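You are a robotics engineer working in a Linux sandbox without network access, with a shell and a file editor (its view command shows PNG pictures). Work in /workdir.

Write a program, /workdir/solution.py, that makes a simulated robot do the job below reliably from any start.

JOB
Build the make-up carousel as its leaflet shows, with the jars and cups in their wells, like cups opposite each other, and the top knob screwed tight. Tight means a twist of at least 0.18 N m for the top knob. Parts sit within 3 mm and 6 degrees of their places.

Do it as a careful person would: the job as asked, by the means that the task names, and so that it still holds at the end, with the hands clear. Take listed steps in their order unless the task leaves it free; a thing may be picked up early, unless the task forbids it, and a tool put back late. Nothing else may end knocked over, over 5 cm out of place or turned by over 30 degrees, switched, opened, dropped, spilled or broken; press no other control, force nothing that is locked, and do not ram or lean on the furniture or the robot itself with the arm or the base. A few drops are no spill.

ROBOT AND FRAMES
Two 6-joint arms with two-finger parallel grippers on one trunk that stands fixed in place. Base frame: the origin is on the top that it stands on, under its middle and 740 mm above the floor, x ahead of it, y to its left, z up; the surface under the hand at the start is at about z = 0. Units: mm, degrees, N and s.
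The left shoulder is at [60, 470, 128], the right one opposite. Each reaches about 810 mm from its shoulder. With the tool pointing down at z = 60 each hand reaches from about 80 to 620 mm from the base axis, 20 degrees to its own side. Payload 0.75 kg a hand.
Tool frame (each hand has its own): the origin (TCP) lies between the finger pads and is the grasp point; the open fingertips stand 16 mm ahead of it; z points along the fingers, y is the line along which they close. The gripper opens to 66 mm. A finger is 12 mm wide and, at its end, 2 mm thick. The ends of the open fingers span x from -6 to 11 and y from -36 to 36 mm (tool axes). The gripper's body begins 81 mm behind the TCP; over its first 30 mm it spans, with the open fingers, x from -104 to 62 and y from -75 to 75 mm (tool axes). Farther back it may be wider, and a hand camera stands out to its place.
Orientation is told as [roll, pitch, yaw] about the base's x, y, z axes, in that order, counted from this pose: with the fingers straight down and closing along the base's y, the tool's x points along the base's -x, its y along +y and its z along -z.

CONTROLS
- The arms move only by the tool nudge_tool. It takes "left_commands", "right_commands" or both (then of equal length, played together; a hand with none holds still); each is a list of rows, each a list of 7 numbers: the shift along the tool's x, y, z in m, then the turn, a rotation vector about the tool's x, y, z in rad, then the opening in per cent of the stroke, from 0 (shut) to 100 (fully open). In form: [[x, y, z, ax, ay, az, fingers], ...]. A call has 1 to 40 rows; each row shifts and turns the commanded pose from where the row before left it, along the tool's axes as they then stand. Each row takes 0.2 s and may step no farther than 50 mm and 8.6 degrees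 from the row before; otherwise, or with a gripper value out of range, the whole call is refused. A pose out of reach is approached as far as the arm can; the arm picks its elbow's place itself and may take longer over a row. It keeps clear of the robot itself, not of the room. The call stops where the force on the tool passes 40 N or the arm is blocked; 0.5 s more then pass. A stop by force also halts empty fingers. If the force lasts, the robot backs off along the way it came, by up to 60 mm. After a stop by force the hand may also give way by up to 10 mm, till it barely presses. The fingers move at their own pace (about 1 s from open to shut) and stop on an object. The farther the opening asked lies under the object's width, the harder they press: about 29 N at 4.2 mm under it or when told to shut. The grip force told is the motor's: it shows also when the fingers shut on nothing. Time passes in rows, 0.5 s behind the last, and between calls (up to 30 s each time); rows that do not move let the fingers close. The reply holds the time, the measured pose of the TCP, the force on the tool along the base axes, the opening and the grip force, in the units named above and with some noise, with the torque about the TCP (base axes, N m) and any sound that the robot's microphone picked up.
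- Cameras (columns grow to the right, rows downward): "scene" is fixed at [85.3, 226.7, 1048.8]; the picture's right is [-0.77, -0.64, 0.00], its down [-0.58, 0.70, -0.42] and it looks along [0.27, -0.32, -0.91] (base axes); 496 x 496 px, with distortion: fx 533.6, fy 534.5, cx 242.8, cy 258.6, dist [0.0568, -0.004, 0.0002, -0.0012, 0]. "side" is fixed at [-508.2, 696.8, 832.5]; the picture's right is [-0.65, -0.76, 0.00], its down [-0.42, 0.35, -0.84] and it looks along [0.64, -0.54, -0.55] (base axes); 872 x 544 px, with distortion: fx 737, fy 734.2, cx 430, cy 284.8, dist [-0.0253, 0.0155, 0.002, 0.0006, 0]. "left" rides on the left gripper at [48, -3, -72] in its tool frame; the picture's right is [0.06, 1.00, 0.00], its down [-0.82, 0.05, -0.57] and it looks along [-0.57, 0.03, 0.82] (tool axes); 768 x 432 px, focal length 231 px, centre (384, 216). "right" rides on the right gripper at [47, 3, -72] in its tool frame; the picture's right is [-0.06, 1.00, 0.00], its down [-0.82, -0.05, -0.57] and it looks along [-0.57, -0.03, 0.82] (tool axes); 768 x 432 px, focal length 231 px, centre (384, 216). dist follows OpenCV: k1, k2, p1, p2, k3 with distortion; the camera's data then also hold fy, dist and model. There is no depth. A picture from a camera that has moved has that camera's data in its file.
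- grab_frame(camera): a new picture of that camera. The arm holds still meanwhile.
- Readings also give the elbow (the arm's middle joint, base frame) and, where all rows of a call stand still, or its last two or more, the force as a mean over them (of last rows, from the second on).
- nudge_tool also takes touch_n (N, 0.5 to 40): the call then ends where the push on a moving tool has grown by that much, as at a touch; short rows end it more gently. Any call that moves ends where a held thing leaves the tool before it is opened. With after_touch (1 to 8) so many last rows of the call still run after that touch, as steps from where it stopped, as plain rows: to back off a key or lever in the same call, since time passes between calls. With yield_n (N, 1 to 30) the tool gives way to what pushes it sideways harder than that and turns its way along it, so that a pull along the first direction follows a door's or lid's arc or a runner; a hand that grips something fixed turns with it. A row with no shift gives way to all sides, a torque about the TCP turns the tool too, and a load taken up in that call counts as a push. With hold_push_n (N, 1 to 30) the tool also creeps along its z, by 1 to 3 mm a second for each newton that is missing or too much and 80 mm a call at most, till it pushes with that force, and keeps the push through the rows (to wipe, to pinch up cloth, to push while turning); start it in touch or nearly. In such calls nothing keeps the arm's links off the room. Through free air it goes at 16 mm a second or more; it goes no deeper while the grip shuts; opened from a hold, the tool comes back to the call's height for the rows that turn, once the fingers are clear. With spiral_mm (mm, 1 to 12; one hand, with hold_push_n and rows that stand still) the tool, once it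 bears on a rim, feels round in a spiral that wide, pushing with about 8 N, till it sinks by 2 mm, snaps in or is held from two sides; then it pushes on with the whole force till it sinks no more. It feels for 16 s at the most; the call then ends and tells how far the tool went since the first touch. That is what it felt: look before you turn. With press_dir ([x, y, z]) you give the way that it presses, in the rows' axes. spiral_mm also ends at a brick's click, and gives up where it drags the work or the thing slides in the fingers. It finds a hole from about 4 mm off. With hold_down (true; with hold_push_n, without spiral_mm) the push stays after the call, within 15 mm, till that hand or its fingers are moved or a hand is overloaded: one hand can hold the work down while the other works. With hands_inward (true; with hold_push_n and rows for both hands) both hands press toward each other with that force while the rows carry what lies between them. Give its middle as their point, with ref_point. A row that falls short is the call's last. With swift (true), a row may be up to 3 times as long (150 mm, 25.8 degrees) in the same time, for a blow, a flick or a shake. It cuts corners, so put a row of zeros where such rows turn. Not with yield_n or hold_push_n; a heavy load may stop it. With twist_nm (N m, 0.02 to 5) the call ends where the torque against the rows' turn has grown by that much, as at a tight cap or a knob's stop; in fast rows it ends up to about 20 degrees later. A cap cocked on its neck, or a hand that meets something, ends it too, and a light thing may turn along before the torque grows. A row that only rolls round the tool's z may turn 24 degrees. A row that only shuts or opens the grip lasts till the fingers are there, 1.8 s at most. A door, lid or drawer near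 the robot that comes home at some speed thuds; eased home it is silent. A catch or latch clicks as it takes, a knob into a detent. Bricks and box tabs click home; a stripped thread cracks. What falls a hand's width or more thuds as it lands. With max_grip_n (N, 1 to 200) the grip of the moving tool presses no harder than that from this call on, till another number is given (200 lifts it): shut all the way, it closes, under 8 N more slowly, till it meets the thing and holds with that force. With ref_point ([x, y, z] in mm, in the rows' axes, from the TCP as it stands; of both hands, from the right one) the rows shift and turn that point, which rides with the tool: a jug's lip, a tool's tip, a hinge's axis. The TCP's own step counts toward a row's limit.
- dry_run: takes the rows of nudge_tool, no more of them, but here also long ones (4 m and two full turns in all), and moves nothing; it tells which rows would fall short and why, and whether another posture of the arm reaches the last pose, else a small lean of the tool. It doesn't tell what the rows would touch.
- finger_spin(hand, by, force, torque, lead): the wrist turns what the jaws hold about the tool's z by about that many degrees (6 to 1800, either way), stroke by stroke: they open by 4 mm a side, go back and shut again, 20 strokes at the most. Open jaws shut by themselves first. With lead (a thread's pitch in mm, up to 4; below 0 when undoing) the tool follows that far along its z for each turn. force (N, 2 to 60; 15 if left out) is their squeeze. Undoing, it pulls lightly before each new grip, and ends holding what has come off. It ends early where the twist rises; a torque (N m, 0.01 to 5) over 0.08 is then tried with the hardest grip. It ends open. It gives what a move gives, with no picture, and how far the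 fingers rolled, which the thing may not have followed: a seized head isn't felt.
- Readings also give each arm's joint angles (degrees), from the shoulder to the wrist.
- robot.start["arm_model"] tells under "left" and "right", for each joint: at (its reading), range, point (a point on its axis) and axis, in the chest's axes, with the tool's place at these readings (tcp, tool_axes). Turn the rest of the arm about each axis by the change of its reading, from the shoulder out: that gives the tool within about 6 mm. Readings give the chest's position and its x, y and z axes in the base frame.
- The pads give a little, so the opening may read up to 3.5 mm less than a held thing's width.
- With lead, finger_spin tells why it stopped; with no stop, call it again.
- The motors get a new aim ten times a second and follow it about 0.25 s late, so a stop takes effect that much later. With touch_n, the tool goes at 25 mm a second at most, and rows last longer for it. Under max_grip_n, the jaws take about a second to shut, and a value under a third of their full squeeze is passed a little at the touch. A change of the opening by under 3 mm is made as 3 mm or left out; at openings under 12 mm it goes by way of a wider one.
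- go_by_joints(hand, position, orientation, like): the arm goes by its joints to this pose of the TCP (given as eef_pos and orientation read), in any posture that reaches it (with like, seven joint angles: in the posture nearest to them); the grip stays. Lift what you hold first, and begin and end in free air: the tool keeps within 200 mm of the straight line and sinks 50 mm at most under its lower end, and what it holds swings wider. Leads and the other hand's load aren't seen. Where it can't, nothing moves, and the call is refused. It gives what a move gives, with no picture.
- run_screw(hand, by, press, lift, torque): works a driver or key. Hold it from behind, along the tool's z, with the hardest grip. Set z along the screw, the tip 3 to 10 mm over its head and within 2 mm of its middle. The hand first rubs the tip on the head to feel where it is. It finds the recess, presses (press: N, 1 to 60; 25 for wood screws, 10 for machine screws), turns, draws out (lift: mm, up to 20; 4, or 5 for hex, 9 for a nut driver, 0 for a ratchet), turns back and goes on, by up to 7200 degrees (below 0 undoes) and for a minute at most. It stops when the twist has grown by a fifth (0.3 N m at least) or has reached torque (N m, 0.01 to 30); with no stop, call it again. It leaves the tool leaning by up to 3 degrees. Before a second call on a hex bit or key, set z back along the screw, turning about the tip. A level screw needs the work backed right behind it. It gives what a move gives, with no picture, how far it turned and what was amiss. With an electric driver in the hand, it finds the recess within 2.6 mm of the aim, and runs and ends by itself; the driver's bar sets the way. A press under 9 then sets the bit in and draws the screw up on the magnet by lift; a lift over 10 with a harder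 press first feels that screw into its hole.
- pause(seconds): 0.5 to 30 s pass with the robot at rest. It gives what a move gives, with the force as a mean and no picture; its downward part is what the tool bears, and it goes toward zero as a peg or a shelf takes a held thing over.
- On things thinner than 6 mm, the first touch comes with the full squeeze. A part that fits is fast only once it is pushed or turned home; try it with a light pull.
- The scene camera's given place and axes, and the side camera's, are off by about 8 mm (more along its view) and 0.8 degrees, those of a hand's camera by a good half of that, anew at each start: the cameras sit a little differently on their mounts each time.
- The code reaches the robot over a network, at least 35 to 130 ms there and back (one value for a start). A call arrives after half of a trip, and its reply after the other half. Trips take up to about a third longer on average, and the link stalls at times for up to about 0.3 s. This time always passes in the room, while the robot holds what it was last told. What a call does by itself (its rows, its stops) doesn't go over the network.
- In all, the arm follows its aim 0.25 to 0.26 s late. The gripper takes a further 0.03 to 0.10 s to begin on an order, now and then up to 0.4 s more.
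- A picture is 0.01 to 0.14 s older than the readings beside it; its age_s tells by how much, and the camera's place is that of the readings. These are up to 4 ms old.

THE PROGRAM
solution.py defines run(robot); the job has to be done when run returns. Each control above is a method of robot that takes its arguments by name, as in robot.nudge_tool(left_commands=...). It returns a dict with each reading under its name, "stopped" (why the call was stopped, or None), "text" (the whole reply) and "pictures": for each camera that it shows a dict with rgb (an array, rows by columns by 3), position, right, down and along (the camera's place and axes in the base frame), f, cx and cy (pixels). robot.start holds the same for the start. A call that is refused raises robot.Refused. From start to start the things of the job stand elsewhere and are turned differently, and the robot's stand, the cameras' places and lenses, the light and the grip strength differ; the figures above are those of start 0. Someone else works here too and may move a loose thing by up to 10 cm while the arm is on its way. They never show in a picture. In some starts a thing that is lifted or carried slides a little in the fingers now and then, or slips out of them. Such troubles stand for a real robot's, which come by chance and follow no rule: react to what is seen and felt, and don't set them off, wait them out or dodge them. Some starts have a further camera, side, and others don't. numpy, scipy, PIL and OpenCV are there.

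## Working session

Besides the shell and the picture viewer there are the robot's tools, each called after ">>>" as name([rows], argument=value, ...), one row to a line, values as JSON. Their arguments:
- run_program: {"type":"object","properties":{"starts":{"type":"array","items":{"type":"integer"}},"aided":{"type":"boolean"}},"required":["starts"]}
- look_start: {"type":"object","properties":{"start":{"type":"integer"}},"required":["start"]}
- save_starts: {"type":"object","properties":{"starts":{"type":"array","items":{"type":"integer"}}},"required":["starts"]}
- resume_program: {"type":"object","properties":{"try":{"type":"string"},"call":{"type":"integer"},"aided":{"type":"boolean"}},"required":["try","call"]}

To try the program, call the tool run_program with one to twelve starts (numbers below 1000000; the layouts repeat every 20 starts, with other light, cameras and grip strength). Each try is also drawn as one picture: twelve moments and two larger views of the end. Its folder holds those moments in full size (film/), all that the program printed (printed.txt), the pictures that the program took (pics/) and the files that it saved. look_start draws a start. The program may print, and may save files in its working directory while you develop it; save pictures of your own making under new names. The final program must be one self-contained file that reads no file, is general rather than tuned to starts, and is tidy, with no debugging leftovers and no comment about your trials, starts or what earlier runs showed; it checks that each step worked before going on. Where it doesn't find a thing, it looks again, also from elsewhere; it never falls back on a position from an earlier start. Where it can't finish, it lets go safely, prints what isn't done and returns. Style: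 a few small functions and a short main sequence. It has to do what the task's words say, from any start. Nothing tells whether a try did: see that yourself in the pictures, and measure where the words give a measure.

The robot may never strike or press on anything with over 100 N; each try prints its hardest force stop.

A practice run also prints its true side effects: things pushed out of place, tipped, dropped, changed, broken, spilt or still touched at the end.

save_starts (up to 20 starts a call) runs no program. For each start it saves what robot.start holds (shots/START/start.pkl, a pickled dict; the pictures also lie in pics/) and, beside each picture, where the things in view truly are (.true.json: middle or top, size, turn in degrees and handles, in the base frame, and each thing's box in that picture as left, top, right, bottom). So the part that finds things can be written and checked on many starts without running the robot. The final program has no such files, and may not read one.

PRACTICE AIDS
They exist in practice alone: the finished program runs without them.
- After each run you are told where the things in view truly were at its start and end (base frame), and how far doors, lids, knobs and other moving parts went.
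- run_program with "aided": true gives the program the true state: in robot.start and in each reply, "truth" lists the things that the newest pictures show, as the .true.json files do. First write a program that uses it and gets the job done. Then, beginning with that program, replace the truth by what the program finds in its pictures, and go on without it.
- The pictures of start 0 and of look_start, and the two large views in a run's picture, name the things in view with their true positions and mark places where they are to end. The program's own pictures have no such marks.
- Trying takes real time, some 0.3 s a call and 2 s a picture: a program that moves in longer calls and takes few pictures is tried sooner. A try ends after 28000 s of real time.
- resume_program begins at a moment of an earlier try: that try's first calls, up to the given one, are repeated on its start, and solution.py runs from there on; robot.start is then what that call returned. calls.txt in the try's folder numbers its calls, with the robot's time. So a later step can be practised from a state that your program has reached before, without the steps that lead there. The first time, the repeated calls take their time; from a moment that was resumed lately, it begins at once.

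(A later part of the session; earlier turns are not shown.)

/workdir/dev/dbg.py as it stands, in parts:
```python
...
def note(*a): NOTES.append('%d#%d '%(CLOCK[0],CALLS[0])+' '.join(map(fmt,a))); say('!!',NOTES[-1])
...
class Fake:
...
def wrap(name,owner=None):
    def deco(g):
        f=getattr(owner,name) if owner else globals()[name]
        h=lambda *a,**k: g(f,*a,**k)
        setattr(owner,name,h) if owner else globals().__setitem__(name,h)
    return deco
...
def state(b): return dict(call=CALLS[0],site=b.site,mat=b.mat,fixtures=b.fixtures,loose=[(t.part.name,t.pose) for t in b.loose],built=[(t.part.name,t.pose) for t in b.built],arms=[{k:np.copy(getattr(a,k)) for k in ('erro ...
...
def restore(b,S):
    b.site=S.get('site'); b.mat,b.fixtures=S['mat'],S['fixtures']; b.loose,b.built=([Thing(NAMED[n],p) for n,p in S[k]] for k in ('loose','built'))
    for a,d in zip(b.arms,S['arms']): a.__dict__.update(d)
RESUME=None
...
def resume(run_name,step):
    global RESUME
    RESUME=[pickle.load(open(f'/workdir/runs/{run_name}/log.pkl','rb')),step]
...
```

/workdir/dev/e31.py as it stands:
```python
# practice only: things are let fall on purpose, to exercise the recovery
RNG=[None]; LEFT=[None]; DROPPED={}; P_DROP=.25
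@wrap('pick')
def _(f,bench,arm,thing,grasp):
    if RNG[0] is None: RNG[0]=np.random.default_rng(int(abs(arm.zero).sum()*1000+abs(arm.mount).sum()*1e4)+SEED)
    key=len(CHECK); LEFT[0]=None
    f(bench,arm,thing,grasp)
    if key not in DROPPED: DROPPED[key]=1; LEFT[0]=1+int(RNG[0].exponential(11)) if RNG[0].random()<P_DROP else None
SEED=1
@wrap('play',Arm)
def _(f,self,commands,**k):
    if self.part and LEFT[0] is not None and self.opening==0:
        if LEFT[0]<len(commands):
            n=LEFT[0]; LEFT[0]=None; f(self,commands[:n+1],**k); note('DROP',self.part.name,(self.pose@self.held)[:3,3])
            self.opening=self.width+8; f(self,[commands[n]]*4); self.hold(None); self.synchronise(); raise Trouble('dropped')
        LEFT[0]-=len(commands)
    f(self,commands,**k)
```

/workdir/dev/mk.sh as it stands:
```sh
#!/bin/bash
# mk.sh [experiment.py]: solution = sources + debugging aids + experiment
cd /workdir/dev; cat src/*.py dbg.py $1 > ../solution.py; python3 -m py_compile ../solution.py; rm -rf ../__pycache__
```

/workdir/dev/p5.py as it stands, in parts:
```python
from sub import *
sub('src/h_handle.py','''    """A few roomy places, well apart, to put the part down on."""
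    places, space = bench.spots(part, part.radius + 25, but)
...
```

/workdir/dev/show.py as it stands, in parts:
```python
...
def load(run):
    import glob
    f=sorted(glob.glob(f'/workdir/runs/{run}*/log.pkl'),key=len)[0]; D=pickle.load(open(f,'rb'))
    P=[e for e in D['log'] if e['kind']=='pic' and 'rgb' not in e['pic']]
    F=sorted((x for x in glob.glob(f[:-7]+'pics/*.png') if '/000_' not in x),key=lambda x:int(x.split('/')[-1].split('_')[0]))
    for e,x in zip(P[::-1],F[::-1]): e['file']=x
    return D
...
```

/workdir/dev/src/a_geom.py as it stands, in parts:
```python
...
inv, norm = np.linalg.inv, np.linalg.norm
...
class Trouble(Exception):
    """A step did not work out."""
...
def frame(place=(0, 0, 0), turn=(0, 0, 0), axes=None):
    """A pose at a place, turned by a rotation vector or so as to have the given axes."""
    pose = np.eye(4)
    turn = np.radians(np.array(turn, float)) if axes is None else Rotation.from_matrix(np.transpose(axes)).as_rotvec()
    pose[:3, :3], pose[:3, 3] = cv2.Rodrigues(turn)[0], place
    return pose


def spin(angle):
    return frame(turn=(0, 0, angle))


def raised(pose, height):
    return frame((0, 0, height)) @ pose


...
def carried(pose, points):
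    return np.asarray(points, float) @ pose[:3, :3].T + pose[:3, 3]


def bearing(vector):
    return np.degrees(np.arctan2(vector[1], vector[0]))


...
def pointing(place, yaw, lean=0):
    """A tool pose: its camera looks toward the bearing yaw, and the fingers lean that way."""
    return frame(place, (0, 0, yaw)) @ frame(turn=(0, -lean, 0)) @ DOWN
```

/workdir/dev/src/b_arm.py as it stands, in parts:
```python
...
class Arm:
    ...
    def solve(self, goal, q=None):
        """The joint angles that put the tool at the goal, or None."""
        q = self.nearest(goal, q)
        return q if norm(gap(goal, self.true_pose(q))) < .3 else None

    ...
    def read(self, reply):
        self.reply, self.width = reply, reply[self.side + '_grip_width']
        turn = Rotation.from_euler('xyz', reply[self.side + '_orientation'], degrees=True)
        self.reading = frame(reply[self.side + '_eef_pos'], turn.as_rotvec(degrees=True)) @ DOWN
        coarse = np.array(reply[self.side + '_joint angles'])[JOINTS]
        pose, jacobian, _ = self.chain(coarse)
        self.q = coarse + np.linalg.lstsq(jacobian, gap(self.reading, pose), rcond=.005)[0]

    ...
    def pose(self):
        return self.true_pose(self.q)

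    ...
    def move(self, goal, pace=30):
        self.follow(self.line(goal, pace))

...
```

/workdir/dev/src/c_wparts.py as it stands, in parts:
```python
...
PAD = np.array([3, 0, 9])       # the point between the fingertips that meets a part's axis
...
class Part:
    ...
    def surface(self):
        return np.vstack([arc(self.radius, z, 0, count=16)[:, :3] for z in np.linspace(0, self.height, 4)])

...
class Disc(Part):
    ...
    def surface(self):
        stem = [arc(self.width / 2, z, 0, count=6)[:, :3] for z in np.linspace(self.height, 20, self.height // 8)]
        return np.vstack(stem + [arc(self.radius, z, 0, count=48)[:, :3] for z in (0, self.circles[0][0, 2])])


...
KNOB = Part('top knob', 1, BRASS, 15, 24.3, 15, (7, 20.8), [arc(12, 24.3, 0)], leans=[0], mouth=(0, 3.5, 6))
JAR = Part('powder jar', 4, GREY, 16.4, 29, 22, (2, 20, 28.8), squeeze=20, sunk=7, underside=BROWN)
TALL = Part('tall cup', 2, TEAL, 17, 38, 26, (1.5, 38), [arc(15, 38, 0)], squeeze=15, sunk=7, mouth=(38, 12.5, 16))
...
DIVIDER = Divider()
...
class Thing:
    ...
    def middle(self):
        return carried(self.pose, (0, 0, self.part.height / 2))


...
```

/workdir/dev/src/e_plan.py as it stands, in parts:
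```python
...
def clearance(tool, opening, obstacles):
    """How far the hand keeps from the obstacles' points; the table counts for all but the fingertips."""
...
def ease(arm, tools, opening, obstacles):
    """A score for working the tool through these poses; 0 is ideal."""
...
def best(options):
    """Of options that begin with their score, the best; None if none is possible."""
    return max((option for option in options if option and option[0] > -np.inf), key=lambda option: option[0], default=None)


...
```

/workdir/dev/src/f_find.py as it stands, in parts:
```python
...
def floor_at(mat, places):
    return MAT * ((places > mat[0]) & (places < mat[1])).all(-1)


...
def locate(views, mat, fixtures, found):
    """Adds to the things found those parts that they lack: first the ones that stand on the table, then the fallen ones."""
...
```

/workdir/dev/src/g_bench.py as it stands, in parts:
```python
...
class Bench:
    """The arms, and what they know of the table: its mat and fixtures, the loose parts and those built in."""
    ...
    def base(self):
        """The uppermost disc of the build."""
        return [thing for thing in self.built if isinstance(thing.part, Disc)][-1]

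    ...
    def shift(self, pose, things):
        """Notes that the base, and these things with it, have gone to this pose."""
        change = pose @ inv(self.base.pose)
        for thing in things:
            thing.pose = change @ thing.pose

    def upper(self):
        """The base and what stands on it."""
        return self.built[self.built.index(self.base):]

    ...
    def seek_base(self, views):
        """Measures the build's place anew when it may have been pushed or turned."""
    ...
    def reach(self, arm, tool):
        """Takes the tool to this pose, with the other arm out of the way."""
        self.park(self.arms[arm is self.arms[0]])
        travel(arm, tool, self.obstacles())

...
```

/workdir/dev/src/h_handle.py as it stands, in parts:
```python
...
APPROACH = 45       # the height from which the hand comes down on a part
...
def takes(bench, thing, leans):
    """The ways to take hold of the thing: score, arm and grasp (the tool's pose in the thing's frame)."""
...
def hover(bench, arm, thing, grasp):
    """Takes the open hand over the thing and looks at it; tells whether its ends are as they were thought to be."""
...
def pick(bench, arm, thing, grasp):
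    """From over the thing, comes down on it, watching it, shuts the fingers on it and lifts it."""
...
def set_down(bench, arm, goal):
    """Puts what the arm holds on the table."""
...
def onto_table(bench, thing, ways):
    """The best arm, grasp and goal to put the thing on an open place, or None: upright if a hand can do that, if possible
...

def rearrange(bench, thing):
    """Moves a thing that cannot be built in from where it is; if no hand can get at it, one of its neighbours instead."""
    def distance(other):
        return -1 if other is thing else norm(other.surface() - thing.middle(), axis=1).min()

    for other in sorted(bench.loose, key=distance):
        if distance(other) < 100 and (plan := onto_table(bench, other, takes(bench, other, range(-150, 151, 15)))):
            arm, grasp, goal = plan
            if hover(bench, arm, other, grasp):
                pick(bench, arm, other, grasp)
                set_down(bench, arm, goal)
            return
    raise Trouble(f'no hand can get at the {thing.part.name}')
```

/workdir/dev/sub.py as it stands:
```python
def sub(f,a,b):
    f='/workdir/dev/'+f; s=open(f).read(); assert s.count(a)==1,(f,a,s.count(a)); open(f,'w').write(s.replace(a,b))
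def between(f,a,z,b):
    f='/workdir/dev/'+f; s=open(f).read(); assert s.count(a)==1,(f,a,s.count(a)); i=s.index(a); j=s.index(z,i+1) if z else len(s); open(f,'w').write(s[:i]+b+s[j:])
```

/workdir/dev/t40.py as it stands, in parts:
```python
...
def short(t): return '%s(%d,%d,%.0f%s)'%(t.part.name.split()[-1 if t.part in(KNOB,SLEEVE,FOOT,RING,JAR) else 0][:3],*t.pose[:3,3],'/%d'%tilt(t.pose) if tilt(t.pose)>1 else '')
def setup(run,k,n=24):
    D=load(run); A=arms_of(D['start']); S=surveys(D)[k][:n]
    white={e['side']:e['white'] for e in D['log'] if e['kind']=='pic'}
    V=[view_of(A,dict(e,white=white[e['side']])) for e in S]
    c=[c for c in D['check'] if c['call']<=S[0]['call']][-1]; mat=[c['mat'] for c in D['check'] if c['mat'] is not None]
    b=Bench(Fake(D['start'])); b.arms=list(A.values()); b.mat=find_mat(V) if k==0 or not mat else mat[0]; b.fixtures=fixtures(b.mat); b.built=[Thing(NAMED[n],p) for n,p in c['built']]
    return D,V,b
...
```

View /tmp/m.png

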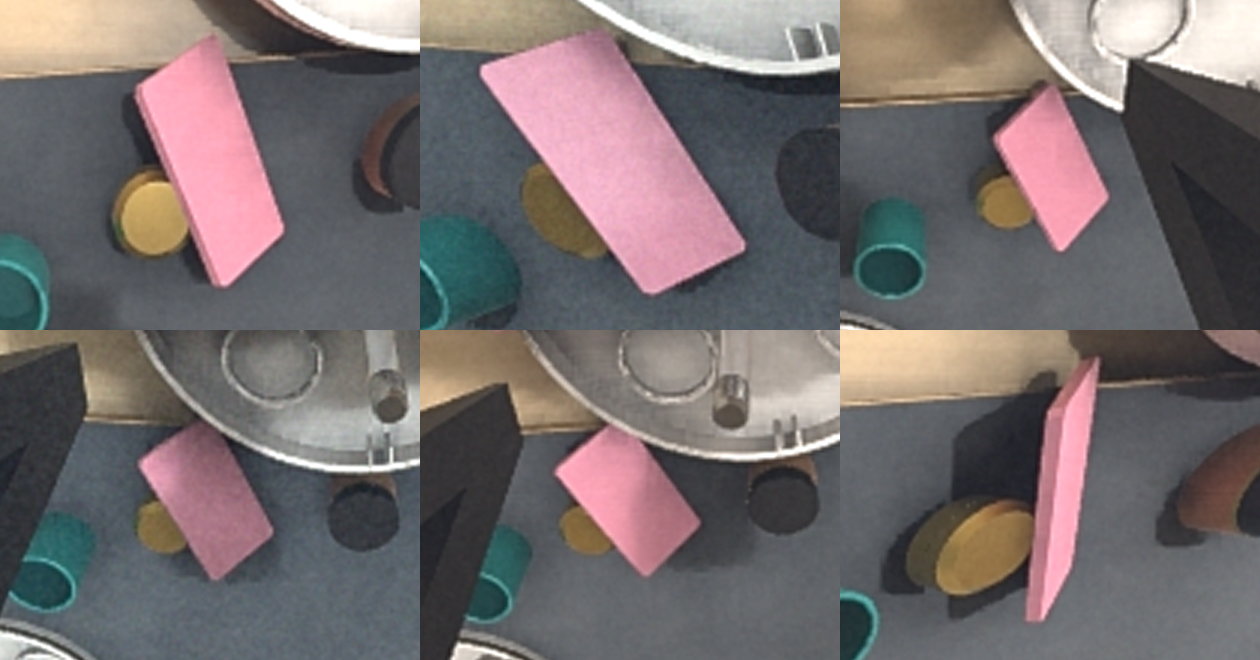

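```bash
cd /workdir/dev; python3 - <<'E'
from sub import *
f='src/h_handle.py'
s=open(f).read()
i=s.index('def rearrange')
s=s[:i]+'''def shove(bench, thing):
    """Pushes a thing toward free room with shut fingers; tells whether there was a way to do so."""
    obstacles, points, plans = bench.obstacles(thing), thing.surface(), []
    for heading, aside in itertools.product(range(0, 360, 20), (0, -.5, .5)):
        course = frame(thing.middle(), (0, 0, heading))
        back, side, _ = carried(inv(course), points).min(0)
        way = carried(course, [(back + ahead, aside * side, 0) for ahead in (-16, 10, 45)])
        way[:, 2] = max(points[:, 2].min(), *floor_at(bench.mat, way[:, :2])) + 18
        room = KDTree(obstacles).query(points + np.multiply.outer((15, 30, 45), course[:3, 0])[:, None])[0].min()
        for arm, yaw in itertools.product(bench.arms, range(0, 360, 90) if room > 8 else []):
            tools = [pointing(place, heading + yaw) for place in way]
            plans.append((ease(arm, tools, 0, obstacles) + min(room, 25) / 3 - 3 * abs(aside), arm, tools))
    if plan := best(plans):
        _, arm, (first, _, last) = plan
        arm.opening = 0
        bench.reach(arm, raised(first, APPROACH))
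        for tool in first, last, raised(last, APPROACH):
            arm.move(tool, 5)
    return bool(plan)


def rearrange(bench, thing):
    """Moves a thing that cannot be built in from where it is. If no hand can take it, a neighbour is moved off;
    if that cannot be done either, the thing is pushed free."""
    def distance(other):
        return -99 if other is thing else norm(other.surface() - thing.middle(), axis=1).min()

    for other in sorted(bench.loose, key=distance):
        if distance(other) < 100 and (plan := onto_table(bench, other, takes(bench, other, range(-150, 151, 15)))):
            arm, grasp, goal = plan
            if distance(Thing(other.part, goal)) > distance(other) + 20:
                if hover(bench, arm, other, grasp):
                    pick(bench, arm, other, grasp)
                    set_down(bench, arm, goal)
                return
    raise Trouble(f'no hand can take the {thing.part.name}' + ', so it was pushed' * shove(bench, thing))
'''
open(f,'w').write(s)
E
sed -n '143,160p' ../runs/039_start4/printed.txt | cut -c1-150; sed -n '383,388p' ../runs/039_start4/calls.txt
cat > t71.py <<'E'
from t40 import *
D,V,b=setup('039_start4',2,99)
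b.shift(b.base.pose@spin(float(sys.argv[1])),b.upper()); b.seek_base(V)
F=locate(V,b.mat,b.fixtures,b.built); b.loose=F[len(b.built):]; print(*map(short,F))
pickle.dump(state(b),open('/tmp/st4.pkl','wb'))
E
```

```text
STEP 6 call 359 t 762.20
 plan divider -8.38 -90 cpu 0.59
 turn -90
   base #363 [-0.1 0.4 -0.8 0.0 -0.1 -0.1] 0.83 0.82
   settle 1 [0.2 0.2 0.7]
   move [0.2 0.1 1.8] [1.4 1.8 1.2]
   grip 25.10 33.20
   base #371 [0.6 -1.3 -0.6 -0.0 -0.1 -0.5] 0.79 0.82
 pick divider right [496.3 -334.7 11.0] tilt 0.00 lean 10.00 yaw -89.24 t 789.10
   sight #375 [-0.6 0.1 0.0 -0.0 -0.0 -0.7] 0.97 1.00
   settle 2 [-0.4 -0.2 0.0]
   sight #379 [0.0 -0.3 0.0 -0.1 -0.0 -0.1] 0.98 1.00
   move [0.6 -0.4 1.3] [3.2 0.7 0.9]
   grip 2.80 33.30
 insert [201.2 15.9 28.0] yaw 10.56
!! 814#383 DROP divider [263.8 -53.0 80.9]
!! 817#385 insert divider: dropped
Trouble: dropped.
383 814.5 s nudge_tool
384 816.2 s nudge_tool
385 817.0 s go_by_joints
386 817.9 s go_by_joints
387 818.7 s go_by_joints
388 822.4 s nudge_tool
```

```bash
cd /workdir/dev; python3 t71.py -90; cat > t72.py <<'E'
from t40 import *
D=load('039_start4'); b=Bench(Fake(D['start'])); restore(b,pickle.load(open('/tmp/st4.pkl','rb')))
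t=[t for t in b.loose if t.part is DIVIDER][0]; print(t.pose[:3].round(2))
b.reach=lambda arm,tool: print('reach',arm.side,tool[:3,3],bearing(-tool[:,0]))
Arm.move=lambda a,tool,p: print('move',tool[:3,3])
t0=time.time(); print(shove(b,t),time.time()-t0)
for t in b.loose[:8]:
    t0=time.time(); print(short(t)); print(shove(b,t),round(time.time()-t0))
E
python3 t72.py
```

```text
foo(152,4,-0) rin(152,5,14) lar(152,5,24) div(143,53,28) div(103,-3,28) div(161,-44,28) sma(436,-184,8) tal(114,-326,0) tal(309,-132,8) low(274,-366,8) low(292,-228,8) jar(272,17,8) jar(281,376,8) jar(277,274,8) jar(277,209,8) kno(286,-75,8) sle(476,404,8) col(268,76,8) div(266,-39,9/49)
[[  0.9  -0.3   0.3 266.2]
 [  0.4   0.6  -0.7 -39.8]
 [  0.    0.8   0.7   9.3]]
False 0.0648500919342041
sma(436,-184,8)
reach right [ 478.  -112.3   71. ] 60.00000000000002
move [ 478.  -112.3   26. ]
move [ 447.5 -165.1   26. ]
move [ 447.5 -165.1   71. ]
True 1
tal(114,-326,0)
reach right [ 147.9 -330.2   63. ] 70.00000000000001
move [ 147.9 -330.2   18. ]
move [  90.6 -309.3   18. ]
move [  90.6 -309.3   63. ]
True 0
tal(309,-132,8)
reach right [ 335.2 -111.2   71. ] 39.99999999999999
move [ 335.2 -111.2   26. ]
move [ 288.4 -150.4   26. ]
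move [ 288.4 -150.4   71. ]
True 2
low(274,-366,8)
reach right [ 265.4 -333.4   71. ] 30.000000000000004
move [ 265.4 -333.4   26. ]
move [ 295.9 -386.2   26. ]
move [ 295.9 -386.2   71. ]
True 3
low(292,-228,8)
reach right [ 267.7 -207.2   71. ] 49.99999999999998
move [ 267.7 -207.2   26. ]
move [ 314.5 -246.4   26. ]
move [ 314.5 -246.4   71. ]
True 3
jar(272,17,8)
False 0
jar(281,376,8)
reach left [295.6 407.2  71. ] -10.000000000000002
move [295.6 407.2  26. ]
move [285.  347.1  26. ]
move [285.  347.1  71. ]
True 4
jar(277,274,8)
reach left [252.4 253.8  71. ] -50.00000000000001
move [252.4 253.8  26. ]
move [299.1 293.   26. ]
move [299.1 293.   71. ]
True 2
```

```bash
cd /workdir/dev; cat > t73.py <<'E'
from t40 import *
D=load('039_start4'); b=Bench(Fake(D['start'])); restore(b,pickle.load(open('/tmp/st4.pkl','rb')))
thing=[t for t in b.loose if t.part is DIVIDER][0]
j=[t for t in b.loose if t.part is JAR][0]; j.pose=frame((360,66,8))
obstacles, points = b.obstacles(thing), thing.surface()
for heading in range(0,360,20):
    out=[]
    for aside in (0,-.7,.7):
        course = frame(thing.middle(), (0, 0, heading))
        back, side, _ = carried(inv(course), points).min(0)
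        way = carried(course, [(back + ahead, aside * side, 0) for ahead in (-16, 10, 45)])
        way[:, 2] = max(points[:, 2].min(), *floor_at(b.mat, way[:, :2])) + 18
        room = KDTree(obstacles).query(points + np.multiply.outer((15, 30, 45), course[:3, 0])[:, None])[0].min(1)
        out.append(max(ease(arm,[pointing(p,heading+yaw) for p in way],0,obstacles) for arm in b.arms for yaw in range(0,360,90)))
    print(heading,room,np.array(out))
E
python3 t73.py
```

```text
0 [2.7 1.2 2.3] [-inf -inf -inf]
20 [2.1 3.9 3.1] [-inf -inf -inf]
40 [1.6 2.5 6.2] [-inf -inf -inf]
60 [ 3.7 11.6 20. ] [ -inf -25.6  -inf]
80 [ 6.7 12.9  9.7] [-inf -inf -inf]
100 [9.  5.7 1.4] [-inf -inf -inf]
120 [9.3 4.4 3.2] [-inf -inf -inf]
140 [7.8 3.6 3.5] [-inf -inf -6.1]
160 [5.1 3.7 3.4] [-inf -inf -0.8]
180 [2.8 4.1 2.6] [-inf -inf  -1.]
200 [2.7 2.5 4.2] [-inf -inf -4.2]
220 [4.  3.  3.9] [-inf -inf -4.3]
240 [3.1 2.  2.7] [ -inf  -inf -25.6]
260 [1.  0.4 2.8] [-inf -inf -inf]
280 [0.9 1.5 2. ] [-inf -inf -inf]
300 [2.2 2.5 3.7] [-inf -inf -inf]
320 [1.7 0.5 1.4] [-inf -inf -inf]
340 [1.4 1.4 2.2] [-inf -inf -inf]
```

```bash
cd /workdir/dev; cat > t74.py <<'E'
from t40 import *
D=load('039_start4'); b=Bench(Fake(D['start'])); restore(b,pickle.load(open('/tmp/st4.pkl','rb')))
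thing=[t for t in b.loose if t.part is DIVIDER][0]
j=[t for t in b.loose if t.part is JAR][0]; j.pose=frame((360,66,8))
j=[t for t in b.loose if t.part is TALL][1]; j.pose=frame((400,106,8))
ob=b.obstacles(thing); ob=ob[norm(ob-thing.middle(),axis=1)<300]
for roll in (0,10,20,30,49.5):
  for x in (10,20,28):
    out=[]
    for yaw,lean in itertools.product((0,180),(-30,-15,0,15)):
        g=frame((x,0,31))@frame(turn=(-roll,0,0))@frame(turn=(0,-lean,0))@pointing((0,0,0),yaw)@frame(-PAD)
        T=thing.pose@g
        out.append('%4.0f%s'%(clearance(T,20+roll/3,ob),'*' if any(a.solve(T) is not None for a in b.arms) else ' '))
    print(roll,x,*out,'yz %.2f'%T[2,1])
E
python3 t74.py
```

```text
0 10   -4*   -4*   -3*   -3*   -4    -4    -3    -3  yz -0.76
0 20   -1*   -2*   -3*   -4*   -1    -2    -3    -4  yz -0.76
0 28    2*    0*   -3*   -3*    2     0    -3    -3  yz -0.76
10 10   -2*   -3*   -4*   -3*   -2    -3    -4    -3  yz -0.64
10 20   -2*   -2*   -3*   -3*   -2    -2    -3    -3  yz -0.64
10 28    1*    0*   -2*   -3*    1     0    -2    -3  yz -0.64
20 10   -3*   -3*   -3*   -2*   -3    -3    -3    -2  yz -0.49
20 20   -2*   -2*   -3*   -3*   -2    -2    -3    -3  yz -0.49
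20 28    1*   -0*   -1*   -3*    1    -0    -1    -3  yz -0.49
30 10   -2*   -1*   -2*   -1*   -2*   -1*   -2*   -1* yz -0.33
30 20   -2*   -2*   -2*   -1*   -2*   -2*   -2*   -1* yz -0.33
30 28   -0*   -0*   -2*   -3*   -0*   -0*   -2*   -3* yz -0.33
49.5 10   -1*   -0*   -2*   -1*   -1*   -0*   -2*   -1* yz 0.00
49.5 20   -2*   -2*   -2*   -2*   -2*   -2*   -2*   -2* yz 0.00
49.5 28    1*    0*   -0*   -0*    1*    0*   -0*   -0* yz 0.00
```

```bash
cd /workdir/dev; python3 - <<'E'
f='src/h_handle.py'
s=open(f).read()
i=s.index('def shove')
s=s[:i]+'''def pushes(bench, thing):
    """The ways to push the thing into free room with shut fingers: score, arm, and the tool's poses on its way."""
    obstacles, points = bench.obstacles(thing), thing.surface()
    for heading, aside in itertools.product(range(0, 360, 20), (0, -.5, .5)):
        course = frame(thing.middle(), (0, 0, heading))
        back, side, _ = carried(inv(course), points).min(0)
        way = carried(course, [(back + ahead, aside * side, 0) for ahead in (-16, 15, 50)])
        way[:, 2] = max(points[:, 2].min(), *floor_at(bench.mat, way[:, :2])) + 18
        halfway, moved = points + 25 * course[:3, 0], points + 50 * course[:3, 0]
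        room = min(distance_matrix(moved, obstacles).min(), 3 * distance_matrix(halfway, obstacles).min(), 25)
        if room > 10 and (moved[:, 2] > floor_at(bench.mat, moved[:, :2]) - 4).all():
            for arm, yaw in itertools.product(bench.arms, range(0, 360, 90)):
                tools = [pointing(place, heading + yaw) for place in way]
                yield ease(arm, tools, 0, obstacles) + room / 3 - 3 * abs(aside), arm, tools


def untangle(bench, things):
    """Pushes one of the things away from the others."""
    if plan := best(push for thing in things for push in pushes(bench, thing)):
        _, arm, (first, _, last) = plan
        arm.opening = 0
        bench.reach(arm, raised(first, APPROACH))
        for tool in first, last, raised(last, APPROACH):
            arm.move(tool, 5)


def rearrange(bench, thing):
    """Moves a thing that cannot be built in from where it is. If no hand can take it, a neighbour is moved off;
    if that cannot be done either, it is pushed free."""
    def distance(other):
        return -99 if other is thing else norm(other.surface() - thing.middle(), axis=1).min()

    for other in sorted(bench.loose, key=distance):
        if distance(other) < 100 and (plan := onto_table(bench, other, takes(bench, other, range(-150, 151, 15)))):
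            arm, grasp, goal = plan
            if distance(Thing(other.part, goal)) > distance(other) + 20:
                if hover(bench, arm, other, grasp):
                    pick(bench, arm, other, grasp)
                    set_down(bench, arm, goal)
                return
    untangle(bench, [other for other in bench.loose if distance(other) < thing.part.radius + 10])
    raise Trouble(f'no hand could take the {thing.part.name} as it lay')
'''
open(f,'w').write(s)
E
cat > t72.py <<'E'
from t40 import *
D=load('039_start4'); b=Bench(Fake(D['start'])); restore(b,pickle.load(open('/tmp/st4.pkl','rb')))
j=[t for t in b.loose if t.part is JAR][0]; j.pose=frame((360,66,8))
for t in b.loose:
  if t.part in (DIVIDER,KNOB):
    t0=time.time(); P=sorted(pushes(b,t),key=lambda p:-p[0]); print(short(t),len(P),round(time.time()-t0))
    for s,arm,T in P[:4]: print('  ',round(s,1),arm.side,T[0][:3,3],T[-1][:3,3],round(bearing(-T[0][:,0])))
E
python3 t72.py
```

```text
kno(286,-75,8) 72 1
   -inf left [255.6 -75.2  26. ] [321.6 -75.2  26. ] 0
   -inf left [255.6 -75.2  26. ] [321.6 -75.2  26. ] 90
   -inf left [255.6 -75.2  26. ] [321.6 -75.2  26. ] 180
   -inf left [255.6 -75.2  26. ] [321.6 -75.2  26. ] -90
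div(266,-39,9/49) 24 1
   4.2 right [230.4 -92.6  26. ] [263.4 -35.4  26. ] 60
   2.3 right [230.4 -92.6  26. ] [263.4 -35.4  26. ] -30
   -1.0 left [230.4 -92.6  26. ] [263.4 -35.4  26. ] -120
   -1.4 left [230.4 -92.6  26. ] [263.4 -35.4  26. ] 60
```

```bash
cd /workdir/dev; cat > e41.py <<'E'
resume('039_start4',6)
S_=RESUME[0]['check'][6]; B_=S_['built'][2][1]; C_=B_@spin(-90)@inv(B_)
S_['built'][2:]=[(n,C_@p) for n,p in S_['built'][2:]]; S_['loose']=[x for x in S_['loose'] if x[0]!='divider']; S_['call']=385
@wrap('persist')
def _(f,bench,step,*a):
    if len(CHECK)<8: f(bench,step,*a)
@wrap('untangle')
def _(f,bench,things): TAG[0]='push'; note('untangle',*[t.part.name for t in things]); f(bench,things)
E
cat >> dbg.py <<'E'
@wrap('untangle')
def _(f,bench,things): TAG[0]='push'; note('untangle',*[t.part.name for t in things]); f(bench,things)
E
sed -i '$d' e41.py; sed -i '$d' e41.py; ./mk.sh e41.py; tail -7 ../solution.py
```

```text
def _(f,bench,things): TAG[0]='push'; note('untangle',*[t.part.name for t in things]); f(bench,things)
resume('039_start4',6)
S_=RESUME[0]['check'][6]; B_=S_['built'][2][1]; C_=B_@spin(-90)@inv(B_)
S_['built'][2:]=[(n,C_@p) for n,p in S_['built'][2:]]; S_['loose']=[x for x in S_['loose'] if x[0]!='divider']; S_['call']=385
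@wrap('persist')
def _(f,bench,step,*a):
    if len(CHECK)<8: f(bench,step,*a)
```

>>> resume_program(try="039_start4", call=385)

```text
start 4: the program ran to its end; ended at 1343 s after 225 calls; force stops 0; side effects: none; picture: runs/040_start4/film.png
truly, at the start (base frame, mm): carousel foot middle [421.0, 31.0, 91.0], turned -62.0 degrees; bearing ring middle [374.0, 409.0, 13.0], turned 50.0 degrees; spacer sleeve middle [479.0, 405.0, 16.0], turned 176.0 degrees; collar middle [272.0, 77.0, 13.0], turned -90.0 degrees; large tier middle [425.0, 240.0, 39.0], turned -90.0 degrees; small tier middle [440.0, -185.0, 29.0], turned -90.0 degrees; divider middle [365.0, -335.0, 31.0], turned -90.0 degrees; powder jar middle [278.0, 18.0, 23.0], turned 16.0 degrees; tall cup middle [314.0, -133.0, 27.0], turned -13.0 degrees; divider middle [410.0, -335.0, 31.0], turned -90.0 degrees; powder jar middle [280.0, 210.0, 23.0], turned -90.0 degrees; low cup middle [297.0, -229.0, 21.0], turned 174.0 degrees; divider middle [455.0, -335.0, 31.0], turned -90.0 degrees; powder jar middle [280.0, 275.0, 23.0], turned -90.0 degrees; tall cup middle [119.0, -328.0, 19.0], turned 101.0 degrees; divider middle [500.0, -335.0, 31.0], turned -90.0 degrees
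truly, at the end (base frame, mm): carousel foot middle [156.0, 6.0, 83.0], turned -46.0 degrees; bearing ring middle [156.0, 7.0, 19.0], turned -113.0 degrees; spacer sleeve middle [479.0, 405.0, 16.0], turned 176.0 degrees; collar middle [272.0, 77.0, 13.0], turned -90.0 degrees; large tier middle [155.0, 6.0, 55.0], turned 100.0 degrees; small tier middle [440.0, -185.0, 29.0], turned -90.0 degrees; divider middle [147.0, 54.0, 48.0], turned -80.0 degrees; powder jar middle [187.0, 51.0, 43.0], turned -110.0 degrees; tall cup middle [314.0, -133.0, 27.0], turned -13.0 degrees; divider middle [107.0, -3.0, 48.0], turned 10.0 degrees; powder jar middle [280.0, 210.0, 23.0], turned -90.0 degrees; low cup middle [297.0, -229.0, 21.0], turned 174.0 degrees; divider middle [164.0, -45.0, 48.0], turned 100.0 degrees; powder jar middle [280.0, 275.0, 23.0], turned -90.0 degrees; tall cup middle [119.0, -328.0, 19.0], turned 101.0 degrees; divider middle [204.0, 15.0, 48.0], turned 10.0 degrees
.1 -0.1]
   move [-0.8 -0.9 -0.4] [0.4 -0.5 -0.7]
   move [-0.6 -0.7 -2.1] [2.9 7.0 0.3]
   move [-0.5 0.9 2.7] [0.0 0.6 3.8]
   base #571 [0.4 0.2 -0.6 0.0 0.2 0.6] 0.81 0.54
   seated #571 [-0.0 -0.1 -0.0 -0.5 -1.0 -0.0] 0.88 0.96
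STEP 7 call 573 t 1261.20
 plan powder jar -7.17 0 cpu 8.58
 pick powder jar left [360.1 65.9 8.0] tilt 0.00 lean 24.00 yaw -59.99 t 1261.20
   sight #580 [0.6 -0.8 -0.6 0.0 0.1 0.0] 0.76 1.00
   settle 2 [-0.6 0.9 0.6]
   sight #584 [0.3 -0.3 -0.2 -0.1 -0.1 -0.0] 0.88 1.00
   move [0.6 -0.8 1.3] [0.9 -1.6 0.9]
   grip 32.00 19.00
 insert [183.8 53.4 28.0] yaw -124.16
   held 32.0 #591 [-0.2 -0.3 1.1 -0.3 0.5 0.0] 0.98 0.68
   base #591 [0.2 -1.9 0.2 -0.2 0.2 0.1] 0.63 0.35
   settle 7 [-1.1 -0.6 1.2]
   move [-0.4 -0.4 2.5] [-0.8 0.7 2.0]
   move [-0.2 -0.7 2.7] [0.3 -0.2 1.8]
   base #603 [-0.4 0.1 -0.3 -0.0 0.1 -0.5] 0.73 0.53
   seated #603 [-0.4 -0.2 -0.5 0.5 -0.2 -0.0] 0.94 1.00
The carousel is built and its knob is tight.



................................................................................................................................................................................................................................................................................................................................................................................................................................................................................................................................................................................................................................................................................................................................................................................................................................................................................................................................................................................................................................................................................................................................................................................................................................................
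SUMMARY t 1342.8 cpu 200 steps 8
877#427 rearrange divider [266.4 -39.9 9.5] 49.55
947#450 rearrange divider [266.4 -39.9 9.5] 49.55
947#450 untangle top knob divider
998#459 push: no hand could take the divider as it lay
1058#500 rearrange divider [294.6 -6.0 9.6] 89.56
1139#523 rearrange divider [443.3 -24.3 43.8] 90.02
```

```bash
cd /workdir/dev; rm -rf src_bak9; cp -r src src_bak9; cat src/*.py > /tmp/final.py; wc /tmp/final.py; python3 -m pyflakes /tmp/final.py 2>&1 | head; awk 'length>140' /tmp/final.py | wc -l; python3 - <<'E'
import ast,re,collections
s=open('/tmp/final.py').read(); t=ast.parse(s)
names=collections.Counter(re.findall(r'[A-Za-z_]\w*',s))
for n in ast.walk(t):
    if isinstance(n,(ast.FunctionDef,ast.ClassDef)) and names[n.name]<2: print('unused',n.name)
    if isinstance(n,ast.Name) and isinstance(n.ctx,ast.Store) and names[n.id]<2: print('unused',n.id)
    if isinstance(n,ast.Attribute) and isinstance(n.ctx,ast.Store) and names[n.attr]<2: print('unused attr',n.attr)
    if isinstance(n,ast.FunctionDef) and n.end_lineno-n.lineno>26: print('long',n.name,n.end_lineno-n.lineno)
E
```

```text
 1507  9730 74906 /tmp/final.py
python3.13: No module named pyflakes
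1
long calibrate 29
unused run
long edges 28
```

```bash
cd /workdir/dev; sed -i 's/^SEED=1/SEED=2/; s/P_DROP=.25/P_DROP=.3/; s/exponential(11)/exponential(16)/' e31.py; ./mk.sh e31.py; awk 'length>140' /tmp/final.py
```

```text
        poses = itertools.islice(filter(possible, guesses(plan_at, mat, part, fallen) if lacks(found, part) else []), 900 if fallen else 300)
```

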